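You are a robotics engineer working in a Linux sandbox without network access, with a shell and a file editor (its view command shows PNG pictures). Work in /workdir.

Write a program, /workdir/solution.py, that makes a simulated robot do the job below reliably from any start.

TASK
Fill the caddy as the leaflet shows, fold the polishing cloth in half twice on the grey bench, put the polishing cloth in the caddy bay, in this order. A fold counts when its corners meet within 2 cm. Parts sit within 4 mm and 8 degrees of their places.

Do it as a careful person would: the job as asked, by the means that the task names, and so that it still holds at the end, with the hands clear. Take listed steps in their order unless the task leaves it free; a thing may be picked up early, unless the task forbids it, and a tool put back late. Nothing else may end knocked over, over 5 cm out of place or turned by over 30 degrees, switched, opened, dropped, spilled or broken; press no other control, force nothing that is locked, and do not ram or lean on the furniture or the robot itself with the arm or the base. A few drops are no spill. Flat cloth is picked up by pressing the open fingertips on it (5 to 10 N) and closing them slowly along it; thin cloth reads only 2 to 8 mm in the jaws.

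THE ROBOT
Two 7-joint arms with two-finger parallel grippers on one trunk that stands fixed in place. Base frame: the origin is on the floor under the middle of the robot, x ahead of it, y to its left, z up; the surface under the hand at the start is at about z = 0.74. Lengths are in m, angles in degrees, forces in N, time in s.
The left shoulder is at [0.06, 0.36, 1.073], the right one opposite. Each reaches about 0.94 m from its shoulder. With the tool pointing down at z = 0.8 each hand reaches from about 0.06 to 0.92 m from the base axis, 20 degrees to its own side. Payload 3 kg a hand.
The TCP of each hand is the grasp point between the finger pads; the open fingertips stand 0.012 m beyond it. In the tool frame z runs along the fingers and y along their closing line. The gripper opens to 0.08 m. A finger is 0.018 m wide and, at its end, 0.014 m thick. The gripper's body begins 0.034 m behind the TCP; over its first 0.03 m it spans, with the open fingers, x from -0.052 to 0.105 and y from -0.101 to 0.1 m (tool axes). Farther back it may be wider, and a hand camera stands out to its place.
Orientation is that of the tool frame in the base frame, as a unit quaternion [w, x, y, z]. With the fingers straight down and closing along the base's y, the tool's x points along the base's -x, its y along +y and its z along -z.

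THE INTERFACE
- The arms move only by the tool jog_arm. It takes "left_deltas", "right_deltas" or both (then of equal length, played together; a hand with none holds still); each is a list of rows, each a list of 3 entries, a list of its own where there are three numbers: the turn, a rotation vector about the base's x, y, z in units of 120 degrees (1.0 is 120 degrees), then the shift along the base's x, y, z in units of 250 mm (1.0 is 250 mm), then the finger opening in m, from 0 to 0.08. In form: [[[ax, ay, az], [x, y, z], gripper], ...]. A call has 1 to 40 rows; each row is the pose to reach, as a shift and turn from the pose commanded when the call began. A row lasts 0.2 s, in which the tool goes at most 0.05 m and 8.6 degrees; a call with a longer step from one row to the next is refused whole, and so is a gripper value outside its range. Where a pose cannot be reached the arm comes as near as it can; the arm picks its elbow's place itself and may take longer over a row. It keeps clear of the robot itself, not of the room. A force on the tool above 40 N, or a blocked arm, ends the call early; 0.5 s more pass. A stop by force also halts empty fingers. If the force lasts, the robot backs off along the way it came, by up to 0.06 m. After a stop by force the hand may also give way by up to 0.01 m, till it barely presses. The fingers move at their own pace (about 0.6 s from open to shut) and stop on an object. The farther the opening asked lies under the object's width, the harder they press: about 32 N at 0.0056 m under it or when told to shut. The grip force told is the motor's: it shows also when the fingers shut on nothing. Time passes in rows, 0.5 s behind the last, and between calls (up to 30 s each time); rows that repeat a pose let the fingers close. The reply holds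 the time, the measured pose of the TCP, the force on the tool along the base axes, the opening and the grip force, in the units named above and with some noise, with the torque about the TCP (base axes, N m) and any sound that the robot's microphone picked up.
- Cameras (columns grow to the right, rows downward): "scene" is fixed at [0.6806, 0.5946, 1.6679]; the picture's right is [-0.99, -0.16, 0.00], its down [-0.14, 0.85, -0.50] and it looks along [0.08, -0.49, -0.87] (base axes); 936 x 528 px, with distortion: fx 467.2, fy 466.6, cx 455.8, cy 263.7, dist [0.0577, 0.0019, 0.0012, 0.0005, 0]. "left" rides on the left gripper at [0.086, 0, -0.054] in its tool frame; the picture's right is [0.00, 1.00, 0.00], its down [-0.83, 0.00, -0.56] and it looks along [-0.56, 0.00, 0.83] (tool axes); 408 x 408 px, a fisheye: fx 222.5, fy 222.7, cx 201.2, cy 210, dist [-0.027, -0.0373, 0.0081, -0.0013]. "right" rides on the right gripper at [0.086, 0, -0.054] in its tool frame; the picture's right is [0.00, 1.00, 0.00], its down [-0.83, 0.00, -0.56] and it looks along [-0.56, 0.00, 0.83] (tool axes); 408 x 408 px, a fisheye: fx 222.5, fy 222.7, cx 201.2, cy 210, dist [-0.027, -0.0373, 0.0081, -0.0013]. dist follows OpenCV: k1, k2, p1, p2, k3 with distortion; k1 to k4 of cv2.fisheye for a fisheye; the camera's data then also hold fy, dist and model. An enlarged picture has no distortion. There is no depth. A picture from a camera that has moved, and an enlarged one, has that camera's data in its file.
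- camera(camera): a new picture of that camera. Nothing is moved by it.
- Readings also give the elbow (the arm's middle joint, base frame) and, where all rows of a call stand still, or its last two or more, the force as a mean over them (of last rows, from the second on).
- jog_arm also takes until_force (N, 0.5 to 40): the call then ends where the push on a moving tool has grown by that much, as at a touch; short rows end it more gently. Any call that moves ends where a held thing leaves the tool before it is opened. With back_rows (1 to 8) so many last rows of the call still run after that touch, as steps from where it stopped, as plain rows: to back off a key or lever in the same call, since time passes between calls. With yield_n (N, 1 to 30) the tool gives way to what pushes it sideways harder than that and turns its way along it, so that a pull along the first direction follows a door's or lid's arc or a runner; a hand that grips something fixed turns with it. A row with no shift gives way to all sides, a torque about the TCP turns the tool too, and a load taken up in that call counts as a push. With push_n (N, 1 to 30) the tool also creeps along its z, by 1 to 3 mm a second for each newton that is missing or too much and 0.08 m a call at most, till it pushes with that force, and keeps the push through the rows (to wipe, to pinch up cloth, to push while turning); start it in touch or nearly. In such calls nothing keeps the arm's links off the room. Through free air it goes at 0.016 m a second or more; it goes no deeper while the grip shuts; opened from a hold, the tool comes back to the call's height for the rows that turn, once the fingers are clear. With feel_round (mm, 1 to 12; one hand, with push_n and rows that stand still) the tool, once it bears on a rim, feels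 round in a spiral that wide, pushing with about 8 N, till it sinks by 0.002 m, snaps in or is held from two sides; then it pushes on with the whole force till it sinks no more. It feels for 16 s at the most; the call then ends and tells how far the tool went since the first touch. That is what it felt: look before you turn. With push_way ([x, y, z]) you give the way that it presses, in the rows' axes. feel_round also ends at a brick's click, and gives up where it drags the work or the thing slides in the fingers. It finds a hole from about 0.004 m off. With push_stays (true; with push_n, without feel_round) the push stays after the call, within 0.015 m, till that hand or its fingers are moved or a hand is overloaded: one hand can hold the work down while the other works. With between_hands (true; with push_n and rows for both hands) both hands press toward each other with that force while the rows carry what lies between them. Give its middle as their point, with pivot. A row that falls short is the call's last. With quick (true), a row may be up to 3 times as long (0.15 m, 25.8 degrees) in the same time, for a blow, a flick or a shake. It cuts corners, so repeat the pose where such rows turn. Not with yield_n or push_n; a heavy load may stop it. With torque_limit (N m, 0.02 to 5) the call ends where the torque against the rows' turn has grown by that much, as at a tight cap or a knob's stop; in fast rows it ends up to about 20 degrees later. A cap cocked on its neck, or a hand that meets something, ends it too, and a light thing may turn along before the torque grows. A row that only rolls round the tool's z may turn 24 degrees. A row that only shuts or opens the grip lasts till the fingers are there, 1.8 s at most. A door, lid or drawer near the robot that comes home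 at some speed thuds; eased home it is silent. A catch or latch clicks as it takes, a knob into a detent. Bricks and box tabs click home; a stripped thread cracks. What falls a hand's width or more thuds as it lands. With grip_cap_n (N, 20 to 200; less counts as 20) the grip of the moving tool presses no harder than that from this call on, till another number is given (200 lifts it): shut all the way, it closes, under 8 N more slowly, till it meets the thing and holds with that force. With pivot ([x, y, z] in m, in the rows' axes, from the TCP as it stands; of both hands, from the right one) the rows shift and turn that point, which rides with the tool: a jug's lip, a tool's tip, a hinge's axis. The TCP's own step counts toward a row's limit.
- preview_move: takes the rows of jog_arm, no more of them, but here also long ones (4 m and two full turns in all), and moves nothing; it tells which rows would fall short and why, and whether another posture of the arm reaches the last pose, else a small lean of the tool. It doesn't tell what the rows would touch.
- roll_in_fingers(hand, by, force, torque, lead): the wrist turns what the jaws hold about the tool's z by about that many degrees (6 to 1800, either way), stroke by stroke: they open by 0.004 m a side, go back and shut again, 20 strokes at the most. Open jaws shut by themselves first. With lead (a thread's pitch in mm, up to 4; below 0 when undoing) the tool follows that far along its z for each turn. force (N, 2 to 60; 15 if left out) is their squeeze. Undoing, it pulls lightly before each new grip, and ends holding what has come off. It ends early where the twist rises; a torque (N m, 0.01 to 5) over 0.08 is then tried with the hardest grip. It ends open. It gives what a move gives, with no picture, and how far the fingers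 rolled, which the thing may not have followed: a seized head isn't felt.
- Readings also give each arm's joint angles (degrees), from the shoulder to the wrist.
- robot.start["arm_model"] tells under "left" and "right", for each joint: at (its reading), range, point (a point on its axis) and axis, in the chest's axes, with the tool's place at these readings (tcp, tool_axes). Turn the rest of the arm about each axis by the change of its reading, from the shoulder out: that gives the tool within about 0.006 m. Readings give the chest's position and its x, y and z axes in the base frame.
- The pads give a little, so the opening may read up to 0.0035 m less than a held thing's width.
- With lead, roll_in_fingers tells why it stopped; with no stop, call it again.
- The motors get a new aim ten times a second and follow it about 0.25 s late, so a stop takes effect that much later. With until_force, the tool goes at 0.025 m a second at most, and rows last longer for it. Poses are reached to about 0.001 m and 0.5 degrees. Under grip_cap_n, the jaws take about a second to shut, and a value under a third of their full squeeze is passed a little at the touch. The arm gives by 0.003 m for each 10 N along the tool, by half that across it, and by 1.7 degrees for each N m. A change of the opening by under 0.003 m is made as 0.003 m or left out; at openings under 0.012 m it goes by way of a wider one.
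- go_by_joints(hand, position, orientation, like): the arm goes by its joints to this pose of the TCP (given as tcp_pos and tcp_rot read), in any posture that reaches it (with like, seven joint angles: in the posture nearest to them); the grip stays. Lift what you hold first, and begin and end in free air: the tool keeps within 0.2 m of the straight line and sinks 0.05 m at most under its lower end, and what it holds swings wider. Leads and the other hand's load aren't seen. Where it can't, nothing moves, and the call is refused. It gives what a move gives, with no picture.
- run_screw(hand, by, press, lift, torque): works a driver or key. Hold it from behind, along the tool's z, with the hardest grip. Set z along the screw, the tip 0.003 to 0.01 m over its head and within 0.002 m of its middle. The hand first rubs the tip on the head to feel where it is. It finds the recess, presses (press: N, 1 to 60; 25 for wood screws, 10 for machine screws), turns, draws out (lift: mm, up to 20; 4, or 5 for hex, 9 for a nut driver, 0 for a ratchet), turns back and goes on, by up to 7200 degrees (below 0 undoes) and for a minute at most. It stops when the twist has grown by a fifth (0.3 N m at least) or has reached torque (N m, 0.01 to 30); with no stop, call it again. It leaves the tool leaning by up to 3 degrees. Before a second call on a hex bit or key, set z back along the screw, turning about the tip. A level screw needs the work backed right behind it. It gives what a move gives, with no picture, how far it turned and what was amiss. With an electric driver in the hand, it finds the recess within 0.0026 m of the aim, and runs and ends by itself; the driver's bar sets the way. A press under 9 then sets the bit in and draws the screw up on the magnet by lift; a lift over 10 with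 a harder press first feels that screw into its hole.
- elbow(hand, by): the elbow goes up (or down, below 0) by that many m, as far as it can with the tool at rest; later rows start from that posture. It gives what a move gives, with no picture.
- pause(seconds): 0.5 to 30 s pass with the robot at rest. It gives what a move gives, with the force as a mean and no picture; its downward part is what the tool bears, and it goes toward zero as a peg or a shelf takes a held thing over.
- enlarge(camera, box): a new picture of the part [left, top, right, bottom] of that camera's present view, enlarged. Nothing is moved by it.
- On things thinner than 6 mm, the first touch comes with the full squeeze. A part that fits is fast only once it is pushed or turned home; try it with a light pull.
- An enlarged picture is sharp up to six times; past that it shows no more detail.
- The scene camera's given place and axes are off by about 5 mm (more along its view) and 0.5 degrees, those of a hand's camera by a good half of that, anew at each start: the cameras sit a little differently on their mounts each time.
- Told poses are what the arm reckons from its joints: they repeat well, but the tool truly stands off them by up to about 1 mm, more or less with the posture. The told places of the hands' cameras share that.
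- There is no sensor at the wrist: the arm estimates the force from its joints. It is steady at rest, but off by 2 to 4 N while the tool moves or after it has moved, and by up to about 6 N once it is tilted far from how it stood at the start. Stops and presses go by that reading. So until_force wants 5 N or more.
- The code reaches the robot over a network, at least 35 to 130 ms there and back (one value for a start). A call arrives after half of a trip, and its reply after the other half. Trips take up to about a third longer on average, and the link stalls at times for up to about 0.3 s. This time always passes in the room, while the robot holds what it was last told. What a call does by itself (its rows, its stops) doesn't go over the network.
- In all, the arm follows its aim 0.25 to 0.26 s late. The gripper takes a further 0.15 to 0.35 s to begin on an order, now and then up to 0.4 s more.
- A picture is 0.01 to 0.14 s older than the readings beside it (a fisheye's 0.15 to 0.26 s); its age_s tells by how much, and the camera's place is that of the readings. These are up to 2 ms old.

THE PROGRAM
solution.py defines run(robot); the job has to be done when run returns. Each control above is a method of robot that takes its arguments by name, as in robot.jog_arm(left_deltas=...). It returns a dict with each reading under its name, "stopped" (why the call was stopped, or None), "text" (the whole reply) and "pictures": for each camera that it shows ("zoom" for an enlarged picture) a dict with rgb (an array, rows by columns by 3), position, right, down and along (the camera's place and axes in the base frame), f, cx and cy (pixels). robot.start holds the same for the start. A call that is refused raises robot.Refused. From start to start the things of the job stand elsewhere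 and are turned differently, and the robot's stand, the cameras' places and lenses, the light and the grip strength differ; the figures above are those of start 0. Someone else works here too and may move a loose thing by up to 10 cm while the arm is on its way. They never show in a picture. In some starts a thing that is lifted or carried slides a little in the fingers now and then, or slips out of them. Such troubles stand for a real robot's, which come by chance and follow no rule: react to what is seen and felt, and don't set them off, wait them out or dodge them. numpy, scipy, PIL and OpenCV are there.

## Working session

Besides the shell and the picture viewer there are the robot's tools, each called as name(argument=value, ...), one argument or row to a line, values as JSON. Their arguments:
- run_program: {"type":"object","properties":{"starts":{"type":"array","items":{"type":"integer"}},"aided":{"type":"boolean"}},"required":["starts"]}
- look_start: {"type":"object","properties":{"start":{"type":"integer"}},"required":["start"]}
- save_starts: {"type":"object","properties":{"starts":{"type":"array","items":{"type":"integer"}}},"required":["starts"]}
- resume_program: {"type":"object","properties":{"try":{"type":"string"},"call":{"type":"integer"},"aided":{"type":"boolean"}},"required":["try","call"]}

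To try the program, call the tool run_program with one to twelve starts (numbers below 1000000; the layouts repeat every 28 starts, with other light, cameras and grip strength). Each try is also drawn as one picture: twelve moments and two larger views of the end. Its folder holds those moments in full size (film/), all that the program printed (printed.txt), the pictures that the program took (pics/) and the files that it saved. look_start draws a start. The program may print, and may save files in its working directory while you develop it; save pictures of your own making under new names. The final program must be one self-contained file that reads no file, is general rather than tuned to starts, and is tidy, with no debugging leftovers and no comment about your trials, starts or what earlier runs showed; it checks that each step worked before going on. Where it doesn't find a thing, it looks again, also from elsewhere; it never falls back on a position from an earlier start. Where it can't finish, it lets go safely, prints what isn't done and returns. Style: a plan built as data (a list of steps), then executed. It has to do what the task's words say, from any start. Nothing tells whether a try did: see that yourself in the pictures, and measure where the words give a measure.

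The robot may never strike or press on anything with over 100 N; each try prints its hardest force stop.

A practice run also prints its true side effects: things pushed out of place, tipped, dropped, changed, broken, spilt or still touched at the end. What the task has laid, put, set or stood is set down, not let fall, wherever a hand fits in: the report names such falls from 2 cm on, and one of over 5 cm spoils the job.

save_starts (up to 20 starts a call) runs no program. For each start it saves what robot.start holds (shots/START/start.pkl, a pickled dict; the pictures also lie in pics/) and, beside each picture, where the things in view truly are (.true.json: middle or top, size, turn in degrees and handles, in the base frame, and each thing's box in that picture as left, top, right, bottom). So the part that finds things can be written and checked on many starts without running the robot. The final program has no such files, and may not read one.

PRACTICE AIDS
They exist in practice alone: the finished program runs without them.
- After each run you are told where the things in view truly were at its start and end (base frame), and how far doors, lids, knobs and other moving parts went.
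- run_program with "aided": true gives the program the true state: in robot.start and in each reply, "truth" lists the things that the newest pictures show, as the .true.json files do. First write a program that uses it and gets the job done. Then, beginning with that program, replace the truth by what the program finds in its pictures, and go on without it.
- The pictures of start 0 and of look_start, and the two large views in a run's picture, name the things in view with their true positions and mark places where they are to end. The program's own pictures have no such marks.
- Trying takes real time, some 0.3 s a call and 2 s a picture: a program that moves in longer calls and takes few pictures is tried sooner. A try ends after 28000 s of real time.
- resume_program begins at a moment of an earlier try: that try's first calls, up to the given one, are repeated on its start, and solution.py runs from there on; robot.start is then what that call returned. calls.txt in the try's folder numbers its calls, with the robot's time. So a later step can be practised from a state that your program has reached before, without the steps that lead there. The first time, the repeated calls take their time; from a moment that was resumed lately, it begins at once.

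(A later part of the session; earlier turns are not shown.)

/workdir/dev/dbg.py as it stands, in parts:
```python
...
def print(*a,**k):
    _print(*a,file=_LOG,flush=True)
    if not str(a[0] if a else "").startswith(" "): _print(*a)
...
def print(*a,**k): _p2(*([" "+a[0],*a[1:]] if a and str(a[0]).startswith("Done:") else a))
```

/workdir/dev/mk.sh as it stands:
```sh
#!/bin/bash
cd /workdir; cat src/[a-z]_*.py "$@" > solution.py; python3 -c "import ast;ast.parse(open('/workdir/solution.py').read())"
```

```bash
cd /workdir; cat /tmp/a3.py; ls runs | tail -30; cat dev/t13.py; cat dev/dbg.py; cat dev/t8.py; cat dev/sum.sh; diff <(sed -n '/def insert/,$p' src_064/e_parts.py) <(sed -n '/def insert/,$p' src/e_parts.py)
```

```text
import sys; sys.path.insert(0,'/workdir/dev')
from pics import *
for run in sorted(glob.glob('/workdir/runs/0[67][40]_start10*')):
    out=[]
    for f in sorted(glob.glob(run+'/pics/*_zoom.png'),key=lambda p:int(p.split('/')[-1].split('_')[0]))[:22]:
        p=load(f)
        if p.eye[2]>1.0: break
        hsv=cv2.cvtColor(p.data['rgb'],cv2.COLOR_RGB2HSV); h=hsv[len(hsv)*2//3:,len(hsv)//3:len(hsv)*2//3].reshape(-1,3); h=h[h[:,1]>110]; m=np.median(h[:,0])*2
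        out.append("S" if 180<m<240 else "T" if 90<m<170 else "B")
    print(run[-13:],"".join(out),end=" | ")
063_start348
064_start1000
064_start1001
064_start1002
064_start1003
064_start1004
064_start1005
064_start1006
064_start1007
064_start1008
064_start1009
064_start1010
064_start1011
065_start1007
066_start1007
067_start1007
068_start1005
069_start1005
070_start1012
070_start1013
070_start1014
070_start1015
070_start1016
070_start1017
070_start1018
070_start1019
070_start1020
070_start1021
070_start1022
070_start1023
def run(robot):
    rig=Rig(spy(robot)); plan=make_plan(rig); print("left",execute(plan[:4],robot.Refused))

# ======== debugging overlay
import time as _time, pickle as _pickle, traceback as _tb
_LOG=open("log.txt","w"); _print=print
def print(*a,**k):
    _print(*a,file=_LOG,flush=True)
    if not str(a[0] if a else "").startswith(" "): _print(*a)
class Spy:
    def __init__(s, robot): s._r=robot; s.start=robot.start; s.Refused=robot.Refused; s.truth={t["name"]:t for t in robot.start.get("truth") or []}; s.n=0; s.base=0; s.t0=_time.time(); s.quiet=False
    def __getattr__(s, name):
        f=getattr(s._r,name)
        def call(**k):
            try: r=f(**k); s.n+=1
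            except s.Refused as e: print("  REFUSED",name,str(e)[:200]); raise
            new={t["name"]:t for t in r.get("truth") or []}; s.fresh=new or getattr(s,"fresh",{}); s.truth.update(new)
            if name=="jog_arm":
                hs=[h for h in HANDS if h+"_deltas" in k]; o={a:b for a,b in k.items() if "deltas" not in a}
                print(f"  #{s.n+s.base} t={r['t']} real={_time.time()-s.t0:.0f} n={len(k[hs[0]+'_deltas'])}",o or ""," | ".join(f"{h[0]} {r[h+'_tcp_pos']} F{r[h+'_force']} w{r[h+'_grip_width']} ey{r[h+'_elbow'][1]:.2f} q3 {r[h+'_joint angles'][2]:.0f}" for h in hs),(r["stopped"] or "")[:110],*[l[:160] for l in r["text"].split("\n") if not l.startswith(("t:","left_","right_","chest","stopped","left joints","right joints"))])
            elif name=="go_by_joints": h=k["hand"]; print(f"  #{s.n+s.base} joints {h}",np.round(k["like"]).tolist(),"->",r[h+"_joint angles"],r[h+"_tcp_pos"],r["stopped"] or "")
            else: print(f"  #{s.n+s.base} {name}",k if name!="preview_move" else r["text"][:200])
            return r
        return call
def _show(x):
    if isinstance(x,np.ndarray): return str(x.round(4).tolist()) if x.size<20 else f"<{x.shape}>"
    if isinstance(x,(Sighting,Caddy)): return str({k:_show(v) for k,v in vars(x).items()})
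    if isinstance(x,Part): return x.name
    if isinstance(x,(tuple,list)): return "("+", ".join(map(_show,x))+")"
    if isinstance(x,float): return f"{x:.4f}"
    return repr(x) if isinstance(x,(int,str,bool,np.bool_,type(None))) else type(x).__name__
def _log(name):
    f=globals()[name]
    def g(*a,**k):
        r=f(*a,**k); extra=""
        part=next((x for x in a if isinstance(x,Part)),None); T=SPY.truth
        if name=="find_part" and r is None: return r
        if name in("find_part","find_foot","find_again") and part.name in T: t=T[part.name]; extra=f"TRUE {t['centre']} tilt {t['tilt']} z {t['foot_top_z']}"
        if name=="find_caddy" and "care caddy" in T: extra=f"TRUE {T['care caddy']['centre']} {T['care caddy']['yaw']}"
        print("   >",name,part.name if part else "",_show(a[2]) if name in("find_foot","find_socket") else "","->",_show(r),extra); return r
    globals()[name]=g
for _n in ("find_front","fit_mount","find_caddy","find_socket","find_part","find_foot","find_again"): _log(_n)
def spy(robot):
    global SPY
    SPY=Spy(robot); return SPY
import os as _os
_CL=[0]
def _truth():
    t=SPY.truth.get("polishing cloth")
    if not t: return None,""
    oc=np.array(t["own_corners"]); d=length(oc[:,None]-oc[None]); pair=lambda a,b,c,e: round(1000*max(d[a,b],d[c,e]))
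    return oc,f"TRUE {(oc*1000).round().astype(int).tolist()} top {t['top_z']} sides {(1000*length(oc-np.roll(oc,-1,0))).round().astype(int).tolist()} diag {round(1000*d[0,2])},{round(1000*d[1,3])} fold1 {min(pair(0,1,2,3),pair(0,3,1,2))} worst {round(1000*d.max())}"
def _draw(c,truth,half=0.22):
    v=c.view; im=np.ascontiguousarray(np.clip(v.rgb*1.2,0,255)[...,::-1].astype(np.uint8)); im[~v.seen]//=2
    P=lambda xy: tuple(int(round(a)) for a in v.index(np.asarray(xy)[:2])[::-1])
    for p in c.outline[::4]: im[P(p)[::-1]]=(0,255,0)
    for k in c.corners():
        for e in k.edges: cv2.line(im,P(k.tip),P(k.tip+e*0.02),(255,255,0),1)
        cv2.putText(im,f"{k.flaw:.1f}",P(k.tip-(k.edges.sum(0))*0.014),0,0.5,(0,255,255),1)
    for t in (truth if truth is not None else []): cv2.circle(im,P(t),4,(255,0,255),1)
    cx,cy=P(c.centre); n=int(half/v.cell)
    return np.pad(im,((n,n),(n,n),(0,0)))[cy:cy+2*n,cx:cx+2*n]
_fc=find_cloth
def find_cloth(picture,*a,**k):
    c=_fc(picture,*a,**k); oc,txt=_truth()
    if c is None: print("   > cloth None",txt); return c
    cv2.imwrite(f"c{SPY.n+SPY.base:03d}.png",_draw(c,oc))
    print(f"   > cloth c{SPY.n+SPY.base:03d} whole {c.whole} area {c.area:.4f} tips {(c.tips()*1000).round().astype(int).tolist()} sides {(c.sides()*1000).round().astype(int).tolist()} flaw {[round(float(k.flaw),1) for k in c.quad()]} skew {c.skew*1000:.0f}\n        ",txt)
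    return c
def _trace(cls,*names):
    for name in names:
        def wrapd(f,name=name):
            def g(*a,**k):
                print(f" == {name} at call {SPY.n+SPY.base} real {_time.time()-SPY.t0:.0f}",*[x.name for x in a if isinstance(x,Part)]); save_state()
                return f(*a,**k)
            return g
        setattr(cls,name,wrapd(getattr(cls,name)))
STATE={}
def _keep(cls):
    init=cls.__init__
    def g(self,*a): init(self,*a); STATE[cls.__name__]=self
    cls.__init__=g
for _c in (Rig,Bench,Filler,Handler,Spreader,Folder): _keep(_c)
def save_state():
    b,r,f=STATE["Bench"],STATE["Rig"],STATE["Folder"]
    d=dict(front=b.front,mount=dict(r.mount),caddy=b.caddy and (b.caddy.centre,b.caddy.yaw),aim={h:vars(p) for h,p in r.aim.items()},t=r.reading["t"],
           last_seen=STATE["Handler"].last_seen,way=f.way,size=f.size,heap=b.heap,standing={p.name:v for p,v in b.standing.items()},seated=[p.name for p in b.seated])
    STATE.setdefault("all",{})[SPY.n+SPY.base]=d; _pickle.dump(STATE["all"],open("state.pkl","wb"))
def restore(d,call):
    b,r=STATE["Bench"],STATE["Rig"]; SPY.base=call
    b.front=d["front"]; r.mount=d["mount"]; b.caddy=d["caddy"] and Caddy(*d["caddy"]); r.aim={h:Pose(**v) for h,v in d["aim"].items()}; b.heap=d["heap"]
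    b.standing={p:d["standing"][p.name] for p in PARTS if p.name in d["standing"]}; b.seated={p for p in PARTS if p.name in d.get("seated",[q.name for q in PARTS])}
    STATE["Handler"].last_seen=d["last_seen"]; STATE["Folder"].way=d["way"]; STATE["Folder"].size=d["size"]
def resume(robot,*points):
    """points: (run, call, first step); the one whose pose fits is taken"""
    rig=Rig(spy(robot)); plan=make_plan(rig); opts=[]
    for name,call,step in points:
        S=_pickle.load(open(f"/workdir/runs/{name}/state.pkl","rb")); d=S[min(S,key=lambda c:abs(c-call))]
        opts.append((sum(length(d["aim"][h]["p"]-rig.aim[h].p) for h in HANDS),call,step,d,name))
    miss,call,step,d,name=min(opts,key=lambda o:o[0]); here=rig.aim; restore(d,call)
    import json
    SPY.start=dict(SPY.start,pictures={h:dict({k:(np.array(v) if isinstance(v,list) else v) for k,v in json.load(open(f"/workdir/runs/{name}/pics/000_{h}.json")).items()},rgb=np.zeros((408,408,3))) for h in HANDS})
    if miss>0.005: print("POSE DIFFERS",miss); rig.aim={h:p.but(grip=max(0.002,rig.width(h))) for h,p in here.items()}
    return rig,plan,step
_trace(Spreader,"spread","peel","slide","take_up","square_up","fetch","take_next_corner","lay_out")
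_trace(Folder,"fold_once","fold_again","crease","stow","smooth","settle"); _trace(Handler,"scoop","put_down"); _trace(Filler,"seat","draw_caddy","insert","take_lying","move_clear","roll_out")
_p2=print
def print(*a,**k): _p2(*([" "+a[0],*a[1:]] if a and str(a[0]).startswith("Done:") else a))
_run=run
def run(robot):
    """parts, spread, then a deliberate mess (kind by the random light), then the rest"""
    rig=Rig(spy(robot)); plan=make_plan(rig); h=STATE["Handler"]; kind=int(robot.start["pictures"]["left"]["f"]*1000)%3
    execute(plan[:(5,6,7)[kind]],robot.Refused); print("KIND",kind)
    if kind==0:
        c=h.look(); h.pinch(c,{"right":Pose(at(c.centre+[0,-0.11],TOUCH),90,grip=0.044)}); h.put_down()
    left=execute(plan[4:6],robot.Refused); print("left",[s.task for s in left]); print(_truth()[1][-40:],"calls",SPY.n)
#!/bin/bash
# sum.sh runprefix : fold errors by stage
for r in /workdir/runs/$1_*; do python3 - $r <<'P'
import re,sys
L=open(sys.argv[1]+'/log.txt').read().split('\n'); out=[]; last=''
for i,l in enumerate(L):
    m=re.search(r'^ +TRUE .*fold1 (\d+) worst (\d+)',l)
    if m and 'whole True' in L[i-1]: last=m[2] if int(m[2])<60 else m[1]
    m=re.match(r' == (\w+) at call (\d+)',l)
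    if m and m[1] in('fold_again','crease','stow','smooth'): out.append(f"{last} {m[1][:6]}@{m[2]}")
    elif m and m[1] not in('seat','insert','take_next_corner','scoop','settle','lay_out'): out.append(f"{m[1][:6]}@{m[2]}")
    elif l.startswith('Trouble'): out.append('!!'+l.split('): ',1)[1][:44].replace('stopped in row','row'))
print(sys.argv[1].split('_')[-1],' '.join(out),last)
P
done
10c10
<             above = self.holding_at("left", part, at(socket, CADDY_FLOOR)).up(0.06)
---
>             above = self.holding_at("left", part, at(socket, CADDY_FLOOR)).up(CADDY_TOP - CADDY_FLOOR + MOST_SLIDE)
31,36c31,37
<         rig = self.rig
<         for _ in range(3):
<             miss = mouth + UP * 0.018 - self.foot_now("left")
<             if length(miss[:2]) > 0.0003 or abs(miss[2]) > 0.002:
<                 rig.move({"left": rig.aim["left"].shifted(miss)}, step=0.015, rest=2)
<         rig.feel("left", rig.aim["left"].up(-0.046))
---
>         rig, start = self.rig, mouth + UP * 0.018
>         if not rig.feel("left", rig.aim["left"].shifted(start - self.foot_now("left")), 8):
>             for _ in range(3):
>                 miss = start - self.foot_now("left")
>                 if length(miss[:2]) > 0.0003 or abs(miss[2]) > 0.002:
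>                     rig.move({"left": rig.aim["left"].shifted(miss)}, rest=2)
>             rig.feel("left", rig.aim["left"].up(-0.046))
43a45,46
> 
> 
```

```bash
cd /workdir; cat src/b_see.py
```

```text
# ---------------------------------------------------------------- pictures

class Picture:
    """A hand camera's picture, corrected by the measured error of the camera's mount."""

    def __init__(self, data, tool, mount):
        self.data, self.tool = data, tool
        self.eye = data["position"] + tool @ mount[:3]
        turn = Rotation.from_rotvec(tool @ mount[3:]).as_matrix()
        self.axes = np.array([data["right"], data["down"], data["along"]]) @ turn.T

    def pixels(self, points):
        local = (points - self.eye) @ self.axes.T
        across = np.maximum(length(local[..., :2]), 1e-9)
        off_axis = np.minimum(np.arctan2(across, local[..., 2]), 1.3)
        if self.data.get("model") == "fisheye":
            radius = off_axis * np.polyval([*self.data["dist"][::-1], 1], off_axis ** 2)
        else:
            radius = np.tan(off_axis)
        focal = [self.data["f"], self.data.get("fy", self.data["f"])]
        return local[..., :2] * (radius / across)[..., None] * focal + [self.data["cx"], self.data["cy"]]

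    def shows(self, points):
        """Whether the points lie in the picture, on the side that the fingers leave free."""
        uv = self.pixels(points)
        inside = (uv > 1).all(-1) & (uv < np.array(self.data["rgb"].shape[1::-1]) - 2).all(-1)
        ray = (points - self.eye) @ self.tool
        ray = ray / length(ray)[..., None]
        return inside & (ray @ CAMERA_AXES[2] > 0.56) & (-ray[..., 0] < 1.05 * ray[..., 2])


class Map:
    """A picture redrawn on a level plane, with rows along x and columns along y."""

    def __init__(self, picture, middle, half, z, cell):
        self.eye, self.z, self.cell = picture.eye, z, cell
        self.low = np.asarray(middle, float)[:2] - half
        counts = np.round(2 * np.ones(2) * half / cell).astype(int) + 1
        self.xy = self.low + cell * np.moveaxis(np.indices(counts), 0, -1)
        points = at(self.xy, z)
        uv = picture.pixels(points).astype(np.float32)
        self.rgb = cv2.remap(picture.data["rgb"].astype(np.float32), uv[..., 0], uv[..., 1], cv2.INTER_LINEAR)
        self.seen = picture.shows(points)
        self.light = np.log(self.rgb.mean(-1) + 6)

    def index(self, xy):
        return (xy - self.low) / self.cell

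    def sample(self, layer, xy):
        return ndimage.map_coordinates(layer, np.moveaxis(self.index(xy), -1, 0), order=1, mode="nearest")

    def filled(self, outline):
        """A mask of the convex shape with this outline."""
        mask = np.zeros(self.seen.shape, np.uint8)
        hull = cv2.convexHull(np.round(16 * self.index(outline)[:, ::-1]).astype(np.int32))
        return cv2.fillConvexPoly(mask, hull, 1, shift=4).astype(bool)

    def coloured(self, hue, spread, saturation, darkest=0.1):
        """A mask of the cells with this hue, once the colour cast of the grey bench is taken out."""
        lit = self.rgb[(self.rgb.min(-1) > 25) & (self.rgb.min(-1) > 0.65 * self.rgb.max(-1))]
        grey = np.median(lit, 0) if len(lit) > 50 else np.ones(3)
        hsv = cv2.cvtColor((self.rgb * grey.mean() / grey / 255).astype(np.float32), cv2.COLOR_RGB2HSV)
        return (abs(wrap(hsv[..., 0] - hue)) < spread) & (hsv[..., 1] > saturation) & (hsv[..., 2] > darkest)

    @property
    def cloth(self):
        """A mask of the cloth's orange, which turns yellow where the picture is too bright."""
        return self.coloured(*CLOTH_HUE, 0.45, 0.04) | self.coloured(35, 20, 0.3) & (self.rgb[..., 0] > 240)


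def blobs(mask):
    """The mask's connected parts, largest first."""
    labels, count = ndimage.label(mask)
    sizes = np.bincount(labels.ravel())[1:]
    return [labels == label + 1 for label in np.argsort(-sizes)[:min(count, 4)]]


def peak(values):
    """The place of the largest value, between the samples."""
    top = int(np.clip(np.argmax(values), 1, len(values) - 2))
    before, here, after = values[top - 1:top + 2]
    return top + np.clip(0.5 * (before - after) / min(before - 2 * here + after, -1e-9), -0.5, 0.5)


# ---------------------------------------------------------------- the bench's edge

def woodenness(view):
    """How much more yellow than blue each cell is."""
    return np.log(view.rgb[..., :2].mean(-1) + 6) - np.log(view.rgb[..., 2] + 6)


def find_front(picture):
    """The x of the bench's front edge, where a wooden rim runs between the floor and the grey top."""
    view = Map(picture, (0.45, picture.eye[1]), (0.3, 0.16), BENCH, 0.001)
    cloth = ndimage.binary_dilation(ndimage.binary_opening(view.cloth, iterations=4), iterations=16)
    wood = np.ma.median(np.ma.array(woodenness(view), mask=cloth | ~view.seen), 1)
    rim = ndimage.gaussian_filter1d(wood.filled(0), 1.5)
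    rim = rim - np.maximum(np.roll(rim, 8), np.roll(rim, -8))
    rim[~ndimage.binary_erosion((view.seen & ~cloth).mean(1) > 0.5, iterations=10)] = 0
    return view.low[0] + view.cell * (peak(rim) + 2) if rim.max() > 0.06 else None


def trace_front(picture, front, window):
    """Points on the border between the wooden rim and the grey top."""
    view = Map(picture, (front, picture.eye[1]), (window, 0.3), BENCH, 0.0004)
    fall = -ndimage.gaussian_filter1d(woodenness(view), 2, axis=0, order=1)
    points = []
    for first in range(0, fall.shape[1] - 40, 40):
        strip = np.s_[:, first:first + 40]
        if view.seen[strip].all():
            points.append([view.low[0] + view.cell * peak(fall[strip].mean(1)), view.xy[strip][..., 1].mean(), BENCH])
    return np.array(points).reshape(-1, 3)


def fit_mount(pictures, front):
    """The error of the camera's mount with which all pictures show the edge in one place, and that place."""
    def misfit(guess):
        errors = [guess[1:] / np.repeat([0.003, 0.005], 3)]
        for picture, points in zip(pictures, traces):
            eye = picture.eye + picture.tool @ guess[1:4]
            rays = (points - picture.eye) @ Rotation.from_rotvec(picture.tool @ guess[4:]).as_matrix().T
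            errors.append((cast(eye, eye + rays, BENCH)[:, 0] - guess[0]) / 0.001)
        return np.concatenate(errors)

    traces = [trace_front(picture, front, 0.03) for picture in pictures]
    fit = least_squares(misfit, np.r_[front, np.zeros(6)], loss="cauchy", x_scale=0.003)
    if min(map(len, traces)) < 3 or np.percentile(abs(fit.fun), 75) > 1.5:
        raise Setback("the views of the bench's edge do not agree")
    return fit.x[1:], fit.x[0]


# ---------------------------------------------------------------- the caddy

@dataclass(frozen=True)
class Caddy:
    """The caddy's place; its yaw is the heading of its row of sockets."""
    centre: np.ndarray
    yaw: float

    def point(self, along, across):
        return self.centre + heading(self.yaw) * along + heading(self.yaw + 90) * across

    def socket(self, part):
        return self.point(part.socket, SOCKET_ROW)

    @property
    def bay(self):
        return self.point(0, BAY_OFFSET)

    def outside(self, xy):
        """How far the points lie outside the outer rim; below zero within it."""
        return (abs((xy - self.centre) @ heading([self.yaw, self.yaw + 90]).T) - CADDY_SIZE / 2).max(-1)

    def outside_bay(self, xy):
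        return abs((xy - self.bay) @ heading([self.yaw, self.yaw + 90]).T).max(-1) - BAY_SIDE / 2

    def gap(self, points):
        """How far the points are from the walls and the block with the sockets."""
        xy = points[..., :2]
        return np.max([self.outside(xy), -self.outside_bay(xy), points[..., 2] - CADDY_TOP], 0)

    def border(self, grow=0.0):
        """Points all round the outer rim, or that far outside it."""
        half = CADDY_SIZE / 2 + grow
        run = np.linspace(-0.9, 0.9, 16)[:, None] * CADDY_SIZE / 2
        return np.array([self.point(*(np.where(np.arange(2) == axis, sign * half, spot)))
                         for axis in (0, 1) for sign in (-1, 1) for spot in run])


def rim_contrast(view, layer, centres, radius, angles=np.arange(0, 360, 10), width=0.001):
    """For each centre, by how much the layer rises outward across the circle, angle by angle."""
    outward = heading(angles)
    rim = np.asarray(centres)[..., None, :]
    return view.sample(layer, rim + outward * (radius + width)) - view.sample(layer, rim + outward * (radius - width))


def grid_around(centre, span, step):
    offsets = np.arange(-span, span + step / 2, step)
    return centre + np.stack(np.meshgrid(offsets, offsets), -1).reshape(-1, 2)


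def best_place(score, guess, span, step):
    """The best place within span of the guess, and its score: first on a coarse grid, then on a fine one."""
    for reach, pitch in ((span, step), (step, step / 5)):
        places = grid_around(guess, reach, pitch)
        scores = score(places)
        guess = places[np.argmax(scores)]
    return guess, scores.max()


def spot_caddy(picture, front):
    """A dark rectangle of the caddy's size on the bench, roughly placed and either way round."""
    view = Map(picture, (front + 0.3, 0.28), (0.3, 0.5), CADDY_TOP - 0.008, 0.004)
    weight = view.seen.astype(np.float32)
    radius = 44
    cells = (np.moveaxis(np.indices((2 * radius + 1,) * 2), 0, -1) - radius) * view.cell
    best, caddy = 0.3, None
    for yaw in range(0, 180, 3):
        outside = (abs(cells @ heading([yaw, yaw + 90]).T) - CADDY_SIZE / 2).max(-1)
        means = []
        for band in ((outside > 0.002) & (outside < 0.016), (outside > -0.016) & (outside < -0.002)):
            kernel = (band / band.sum()).astype(np.float32)
            share = cv2.filter2D(weight, -1, kernel, borderType=cv2.BORDER_CONSTANT)
            total = cv2.filter2D(view.light * weight, -1, kernel, borderType=cv2.BORDER_CONSTANT)
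            means.append(np.where(share > 0.7, total / np.maximum(share, 0.1), np.nan))
        score = np.nan_to_num(means[0] - means[1])
        if score.max() > best:
            best, caddy = score.max(), Caddy(view.xy.reshape(-1, 2)[np.argmax(score)], yaw)
    return caddy


def find_caddy(picture, front, earlier=None):
    """The caddy by its outline; which way round it stands shows in its empty sockets, or is known from earlier."""
    rough = spot_caddy(picture, front)
    if rough is None or picture.shows(at(rough.border(), CADDY_TOP)).mean() < 0.9:
        return None
    view = Map(picture, rough.centre, 0.21, CADDY_TOP, 0.001)
    options = []
    for yaw in rough.yaw + np.arange(-5, 5.1, 0.5):
        inner, outer = (Caddy(rough.centre, yaw).border(grow) for grow in (-0.002, 0.002))
        wall_shows = ((outer - inner) * (view.eye[:2] - outer)).sum(-1, keepdims=True) > 0
        inner, outer = (np.where(wall_shows, cast(view.eye, at(xy, BENCH), CADDY_TOP), xy) for xy in (inner, outer))

        def contrast(shifts):
            steps = view.sample(view.light, shifts[:, None] + outer) - view.sample(view.light, shifts[:, None] + inner)
            return np.tanh(2 * steps).mean(-1)

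        shift, score = best_place(contrast, np.zeros(2), 0.014, 0.002)
        options.append((score, rough.centre + shift, yaw))
    score, centre, yaw = max(options, key=lambda option: option[0])
    if score < 0.3:
        return None

    def likelihood(caddy):
        if earlier:
            return heading(caddy.yaw) @ heading(earlier.yaw)
        return sum(rim_contrast(view, view.light, grid_around(caddy.socket(part), 0.002, 0.001), part.socket_radius,
                                width=0.002).clip(-0.25, 0.25).mean(-1) for part in PARTS).max()

    return max((Caddy(centre, wrap(yaw + turn)) for turn in (0, 180)), key=likelihood)


def find_socket(picture, part, guess):
    """The middle of the part's socket near the guess, from the side of its rim that the part leaves in view."""
    view = Map(picture, guess, 0.035, CADDY_TOP, 0.00025)
    light = ndimage.gaussian_filter(view.light, 1.5)
    facing = angle_of(picture.eye[:2] - guess) + np.arange(-115, 116, 5)
    centre, score = best_place(lambda centres: rim_contrast(view, light, centres, part.socket_radius, facing, 0.0006)
                               .clip(-0.2, 0.2).mean(-1), guess, 0.008, 0.0005)
    return centre if score > 0.07 else None


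# ---------------------------------------------------------------- the parts

@dataclass(frozen=True)
class Sighting:
    """Where a part stands or lies."""
    foot: np.ndarray
    axis: np.ndarray
    sunk: float = 0.0    # the height to which a socket hides it

    @property
    def upright(self):
        return bool(self.axis[2] > 0.9)

    def point(self, height):
        return self.foot + self.axis * height


def silhouette(view, part, sighting):
    """Masks of where the part would show, and of its colour there."""
    first = unit(np.cross(sighting.axis, [0.3, 0.5, 0.8]))
    circle = heading(np.arange(0, 360, 20)) @ np.array([first, np.cross(sighting.axis, first)])
    bands = zip([sighting.sunk] + [band[0] for band in part.bands], part.bands)
    eye_height = (view.eye - sighting.foot) @ sighting.axis
    whole, colour = np.zeros((2, *view.seen.shape), bool)
    for bottom, (top, radius, coloured) in sorted(bands, key=lambda b: -abs((b[0] + b[1][0]) / 2 - eye_height)):
        rings = [sighting.point(height) + circle * radius for height in (bottom, top)]
        band = view.filled(cast(view.eye, np.vstack(rings), view.z))
        whole[band], colour[band] = True, coloured
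    return whole, colour


def colour_mask(view, part):
    """Where the part's colour shows; a faint shade counts only beside a strong one."""
    near = ndimage.binary_dilation(ndimage.binary_opening(view.coloured(*part.hue, 0.4)), iterations=5)
    return ndimage.binary_closing(ndimage.binary_opening(view.coloured(*part.hue, 0.28, 0.04) & near), iterations=3)


def match_part(view, mask, edges, part, sighting):
    """Slides the sighting onto the mask; gives its merit, how well the colours overlap, and the new sighting."""
    whole, colour = silhouette(view, part, sighting)
    for _ in range(3):
        if not colour.any():
            break
        sighting = replace(sighting, foot=sighting.foot + at(view.xy[mask].mean(0) - view.xy[colour].mean(0), 0))
        whole, colour = silhouette(view, part, sighting)
    overlap = (colour & mask).sum() / (colour | mask).sum()
    plain_outline = whole & ~ndimage.binary_erosion(whole) & ~ndimage.binary_dilation(colour, iterations=4)
    on_edges = edges[plain_outline].sum() / (plain_outline.sum() + 1)
    return overlap + 0.2 * on_edges + 0.06 * sighting.upright, overlap, sighting


def find_part(picture, part, front, floor=BENCH, may_stand=True):
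    """The part, standing or lying, by the shape of its bands; None if the picture doesn't show it."""
    z = floor + 0.03
    wide = Map(picture, (front + 0.22, 0.05), (0.3, 0.68), z, 0.002)
    for blob in blobs(ndimage.binary_dilation(wide.coloured(*part.hue, 0.36), iterations=12)):
        middle = wide.xy[blob].mean(0)
        view = Map(picture, middle, 0.1, z, 0.001)
        mask = colour_mask(view, part)
        if mask.sum() < 150:
            continue
        edges = ndimage.maximum_filter(np.minimum(ndimage.gaussian_gradient_magnitude(view.light, 1.2) / 0.04, 1), 3)
        guesses = [Sighting(at(middle, floor), UP)] * may_stand + [
            Sighting(at(middle - way * 0.04, floor + part.radius), at(way, 0)) for way in heading(np.arange(0, 360, 6))]
        matches = [match_part(view, mask, edges, part, guess) for guess in guesses]
        _, overlap, sighting = max(matches, key=lambda match: match[0])
        if overlap > 0.55 and -0.02 < sighting.point(part.height / 2)[0] - front < 0.5:
            return sighting
    return None


def find_foot(picture, part, guess):
    """The middle of a held part's foot near the guess, from the half of its rim that faces the camera."""
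    view = Map(picture, guess, 0.04, guess[2], 0.00025)
    light = ndimage.gaussian_filter(np.log(view.rgb.max(-1) + 6), 1.5)
    facing = angle_of(picture.eye - guess) + np.arange(-75, 76, 5)
    centre, score = best_place(lambda centres: -rim_contrast(view, light, centres, part.radius, facing, 0.0006)
                               .clip(-0.5, 0.5).mean(-1), guess[:2], 0.014, 0.0005)
    return at(centre, guess[2]) if score > 0.2 else None


def find_again(picture, part, expected):
    """The part near where it is expected, and standing as expected; None if it does not show there."""
    middle = expected.point(part.colour_middle)
    view = Map(picture, middle, 0.07, middle[2], 0.001)
    mask = colour_mask(view, part)
    if mask.sum() < 100:
        return None
    _, overlap, sighting = match_part(view, mask, np.zeros(mask.shape), part, expected)
    return sighting if overlap > 0.4 else None
```

```bash
cd /workdir; dev/mk.sh dev/dbg.py dev/t13.py; grep -n "find_socket\|find_foot" runs/063_start348/log.txt | head; python3 - <<'P'
import json,glob
f=sorted(glob.glob('/workdir/shots/*/pics/*scene.true.json'))[0] if glob.glob('/workdir/shots/*/pics/*scene.true.json') else None
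print(f); 
if f: print(open(f).read()[:2500])
P
```

```text
279:   > find_socket dusting brush [0.6834, 0.3332] -> [0.6859, 0.3344] 
280:   > find_foot dusting brush [0.6831, 0.3338, 0.8038] -> [0.6845, 0.335, 0.8038] TRUE [0.682, 0.334, 0.845] tilt 0 z [0.804, 0.887]
/workdir/shots/0/pics/000_scene.true.json
{"time_s": 0.0, "things": [{"name": "care caddy", "centre": [0.741, 0.37, 0.752], "size": [0.2, 0.256, 0.024], "yaw": -88.0, "tilt": 0, "foot_top_z": [0.74, 0.764], "box": [370, 339, 518, 465]}, {"name": "pocket spray", "centre": [0.738, -0.225, 0.789], "size": [0.032, 0.032, 0.098], "yaw": -90.0, "tilt": 0, "foot_top_z": [0.74, 0.838], "box": [484, 143, 497, 176]}, {"name": "swab tube", "centre": [0.83, -0.212, 0.776], "size": [0.021, 0.021, 0.072], "yaw": -110.0, "tilt": 0, "foot_top_z": [0.74, 0.812], "box": [449, 148, 458, 174]}, {"name": "dusting brush", "centre": [0.634, -0.246, 0.781], "size": [0.027, 0.027, 0.083], "yaw": -89.0, "tilt": 0, "foot_top_z": [0.74, 0.823], "box": [526, 146, 540, 174]}, {"name": "polishing cloth", "centre": [0.741, 0.036, 0.755], "corners": [[0.699, -0.083, 0.741], [0.739, -0.094, 0.741], [0.845, 0.063, 0.741], [0.703, 0.122, 0.753]], "top_z": 0.792, "own_corners": [[0.773, 0.102, 0.746], [0.71, 0.059, 0.741], [0.699, -0.083, 0.741], [0.845, 0.063, 0.741]], "lies_open": 0.25, "box": [427, 210, 497, 289]}, {"name": "grey bench", "top": [0.938, 0.125, 0.74], "size": [1.29, 0.8], "yaw": -90.0}, {"name": "caddy bay", "top": [0.713, 0.369, 0.744], "size": [0.192, 0.192], "yaw": -88.0}]}
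```

run_program(
  starts=[1017,1020,1022,1021],
  aided=true,
)

```text
start 1017: the program ran to its end; ended at 243 s after 149 calls; force stops 0; side effects: none; picture: runs/071_start1017/film.png
truly, at the start (base frame, m): care caddy middle [0.688, 0.345, 0.752], turned -90.0 degrees; pocket spray middle [0.688, -0.275, 0.789], turned -90.0 degrees; swab tube middle [0.759, -0.255, 0.776], turned -79.0 degrees; dusting brush middle [0.578, -0.277, 0.781], turned -114.0 degrees; polishing cloth middle [0.691, -0.014, 0.755], its own corners [[0.723, 0.052, 0.746], [0.66, 0.009, 0.741], [0.649, -0.133, 0.741], [0.795, 0.013, 0.741]], 25% lying open; grey bench top [0.888, 0.075, 0.74], turned -90.0 degrees; caddy bay top [0.66, 0.345, 0.744], turned -90.0 degrees
truly, at the end (base frame, m): care caddy middle [0.688, 0.345, 0.752], turned -90.0 degrees; pocket spray middle [0.785, 0.412, 0.793], turned -22.0 degrees; swab tube middle [0.785, 0.342, 0.78], turned -67.0 degrees; dusting brush middle [0.786, 0.278, 0.785], turned -87.0 degrees; polishing cloth middle [0.691, -0.014, 0.755], its own corners [[0.723, 0.052, 0.746], [0.66, 0.009, 0.741], [0.649, -0.133, 0.741], [0.795, 0.013, 0.741]], 25% lying open; grey bench top [0.888, 0.075, 0.74], turned -90.0 degrees; caddy bay top [0.66, 0.345, 0.744], turned -90.0 degrees; care caddy leaflet middle [1.099, 0.079, 0.873], turned -98.0 degrees
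left []

start 1020: the program ran to its end; ended at 510 s after 315 calls; force stops 0; side effects: none; picture: runs/071_start1020/film.png
truly, at the start (base frame, m): care caddy middle [0.586, 0.401, 0.752], turned -89.0 degrees; pocket spray middle [0.588, -0.225, 0.789], turned -90.0 degrees; swab tube middle [0.684, -0.216, 0.776], turned -70.0 degrees; dusting brush middle [0.479, -0.218, 0.781], turned -70.0 degrees; polishing cloth middle [0.591, 0.036, 0.755], its own corners [[0.623, 0.102, 0.746], [0.56, 0.059, 0.741], [0.549, -0.083, 0.741], [0.695, 0.063, 0.741]], 25% lying open; grey bench top [0.788, 0.125, 0.74], turned -90.0 degrees; caddy bay top [0.558, 0.401, 0.744], turned -89.0 degrees; care caddy leaflet middle [0.989, 0.118, 0.873], turned -87.0 degrees
truly, at the end (base frame, m): care caddy middle [0.588, 0.403, 0.752], turned -88.0 degrees; pocket spray middle [0.683, 0.473, 0.793], turned -1.0 degrees; swab tube middle [0.686, 0.402, 0.78], turned 26.0 degrees; dusting brush middle [0.688, 0.338, 0.785], turned -37.0 degrees; polishing cloth middle [0.591, 0.036, 0.755], its own corners [[0.623, 0.102, 0.746], [0.56, 0.059, 0.741], [0.549, -0.083, 0.741], [0.695, 0.063, 0.741]], 25% lying open; grey bench top [0.788, 0.125, 0.74], turned -90.0 degrees; caddy bay top [0.56, 0.402, 0.744], turned -88.0 degrees; care caddy leaflet middle [0.989, 0.118, 0.873], turned -87.0 degrees
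Trouble (stand the pocket spray in its socket): stopped in row 3 (right hand): the held thing left the tool; the commanded pose is now the measured one
Trouble (stand the swab tube in its socket): the swab tube is not in sight
Trouble (stand the swab tube in its socket): the swab tube is not in sight
left []

start 1022: the program ran to its end; ended at 400 s after 227 calls; force stops 0; side effects: none; picture: runs/071_start1022/film.png
truly, at the start (base frame, m): care caddy middle [0.676, 0.477, 0.752], turned 87.0 degrees; pocket spray middle [0.538, -0.225, 0.789], turned -90.0 degrees; swab tube middle [0.632, -0.201, 0.776], turned -89.0 degrees; dusting brush middle [0.451, -0.21, 0.781], turned -101.0 degrees; polishing cloth middle [0.541, 0.036, 0.755], its own corners [[0.573, 0.102, 0.746], [0.51, 0.058, 0.741], [0.499, -0.083, 0.741], [0.645, 0.063, 0.741]], 25% lying open; grey bench top [0.738, 0.125, 0.74], turned -90.0 degrees; caddy bay top [0.704, 0.476, 0.744], turned 87.0 degrees
truly, at the end (base frame, m): care caddy middle [0.676, 0.477, 0.752], turned 87.0 degrees; pocket spray middle [0.574, 0.415, 0.793], turned -6.0 degrees; swab tube middle [0.578, 0.485, 0.78], turned 29.0 degrees; dusting brush middle [0.581, 0.549, 0.785], turned 109.0 degrees; polishing cloth middle [0.541, 0.036, 0.755], its own corners [[0.573, 0.102, 0.746], [0.51, 0.058, 0.741], [0.499, -0.085, 0.741], [0.645, 0.063, 0.741]], 25% lying open; grey bench top [0.738, 0.125, 0.74], turned -90.0 degrees; caddy bay top [0.704, 0.476, 0.744], turned 87.0 degrees
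Trouble (stand the pocket spray in its socket): stopped in row 3 (right hand): the held thing left the tool; the commanded pose is now the measured one
left []

start 1021: the program ran to its end; ended at 250 s after 153 calls; force stops 0; side effects: none; picture: runs/071_start1021/film.png
truly, at the start (base frame, m): care caddy middle [0.762, 0.316, 0.752], turned -174.0 degrees; pocket spray middle [0.638, -0.275, 0.789], turned -90.0 degrees; swab tube middle [0.726, -0.263, 0.776], turned -87.0 degrees; dusting brush middle [0.524, -0.256, 0.781], turned -77.0 degrees; polishing cloth middle [0.641, -0.014, 0.755], its own corners [[0.673, 0.052, 0.746], [0.61, 0.009, 0.741], [0.599, -0.133, 0.741], [0.745, 0.013, 0.741]], 25% lying open; grey bench top [0.838, 0.075, 0.74], turned -90.0 degrees; caddy bay top [0.759, 0.344, 0.744], turned -174.0 degrees
truly, at the end (base frame, m): care caddy middle [0.762, 0.316, 0.752], turned -174.0 degrees; pocket spray middle [0.838, 0.226, 0.793], turned -34.0 degrees; swab tube middle [0.768, 0.218, 0.78], turned -50.0 degrees; dusting brush middle [0.706, 0.211, 0.785], turned -24.0 degrees; polishing cloth middle [0.641, -0.014, 0.755], its own corners [[0.673, 0.052, 0.746], [0.61, 0.009, 0.741], [0.599, -0.133, 0.741], [0.745, 0.013, 0.741]], 25% lying open; grey bench top [0.838, 0.075, 0.74], turned -90.0 degrees; caddy bay top [0.759, 0.344, 0.744], turned -174.0 degrees; care caddy leaflet middle [1.048, 0.103, 0.873], turned -76.0 degrees
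left []
```

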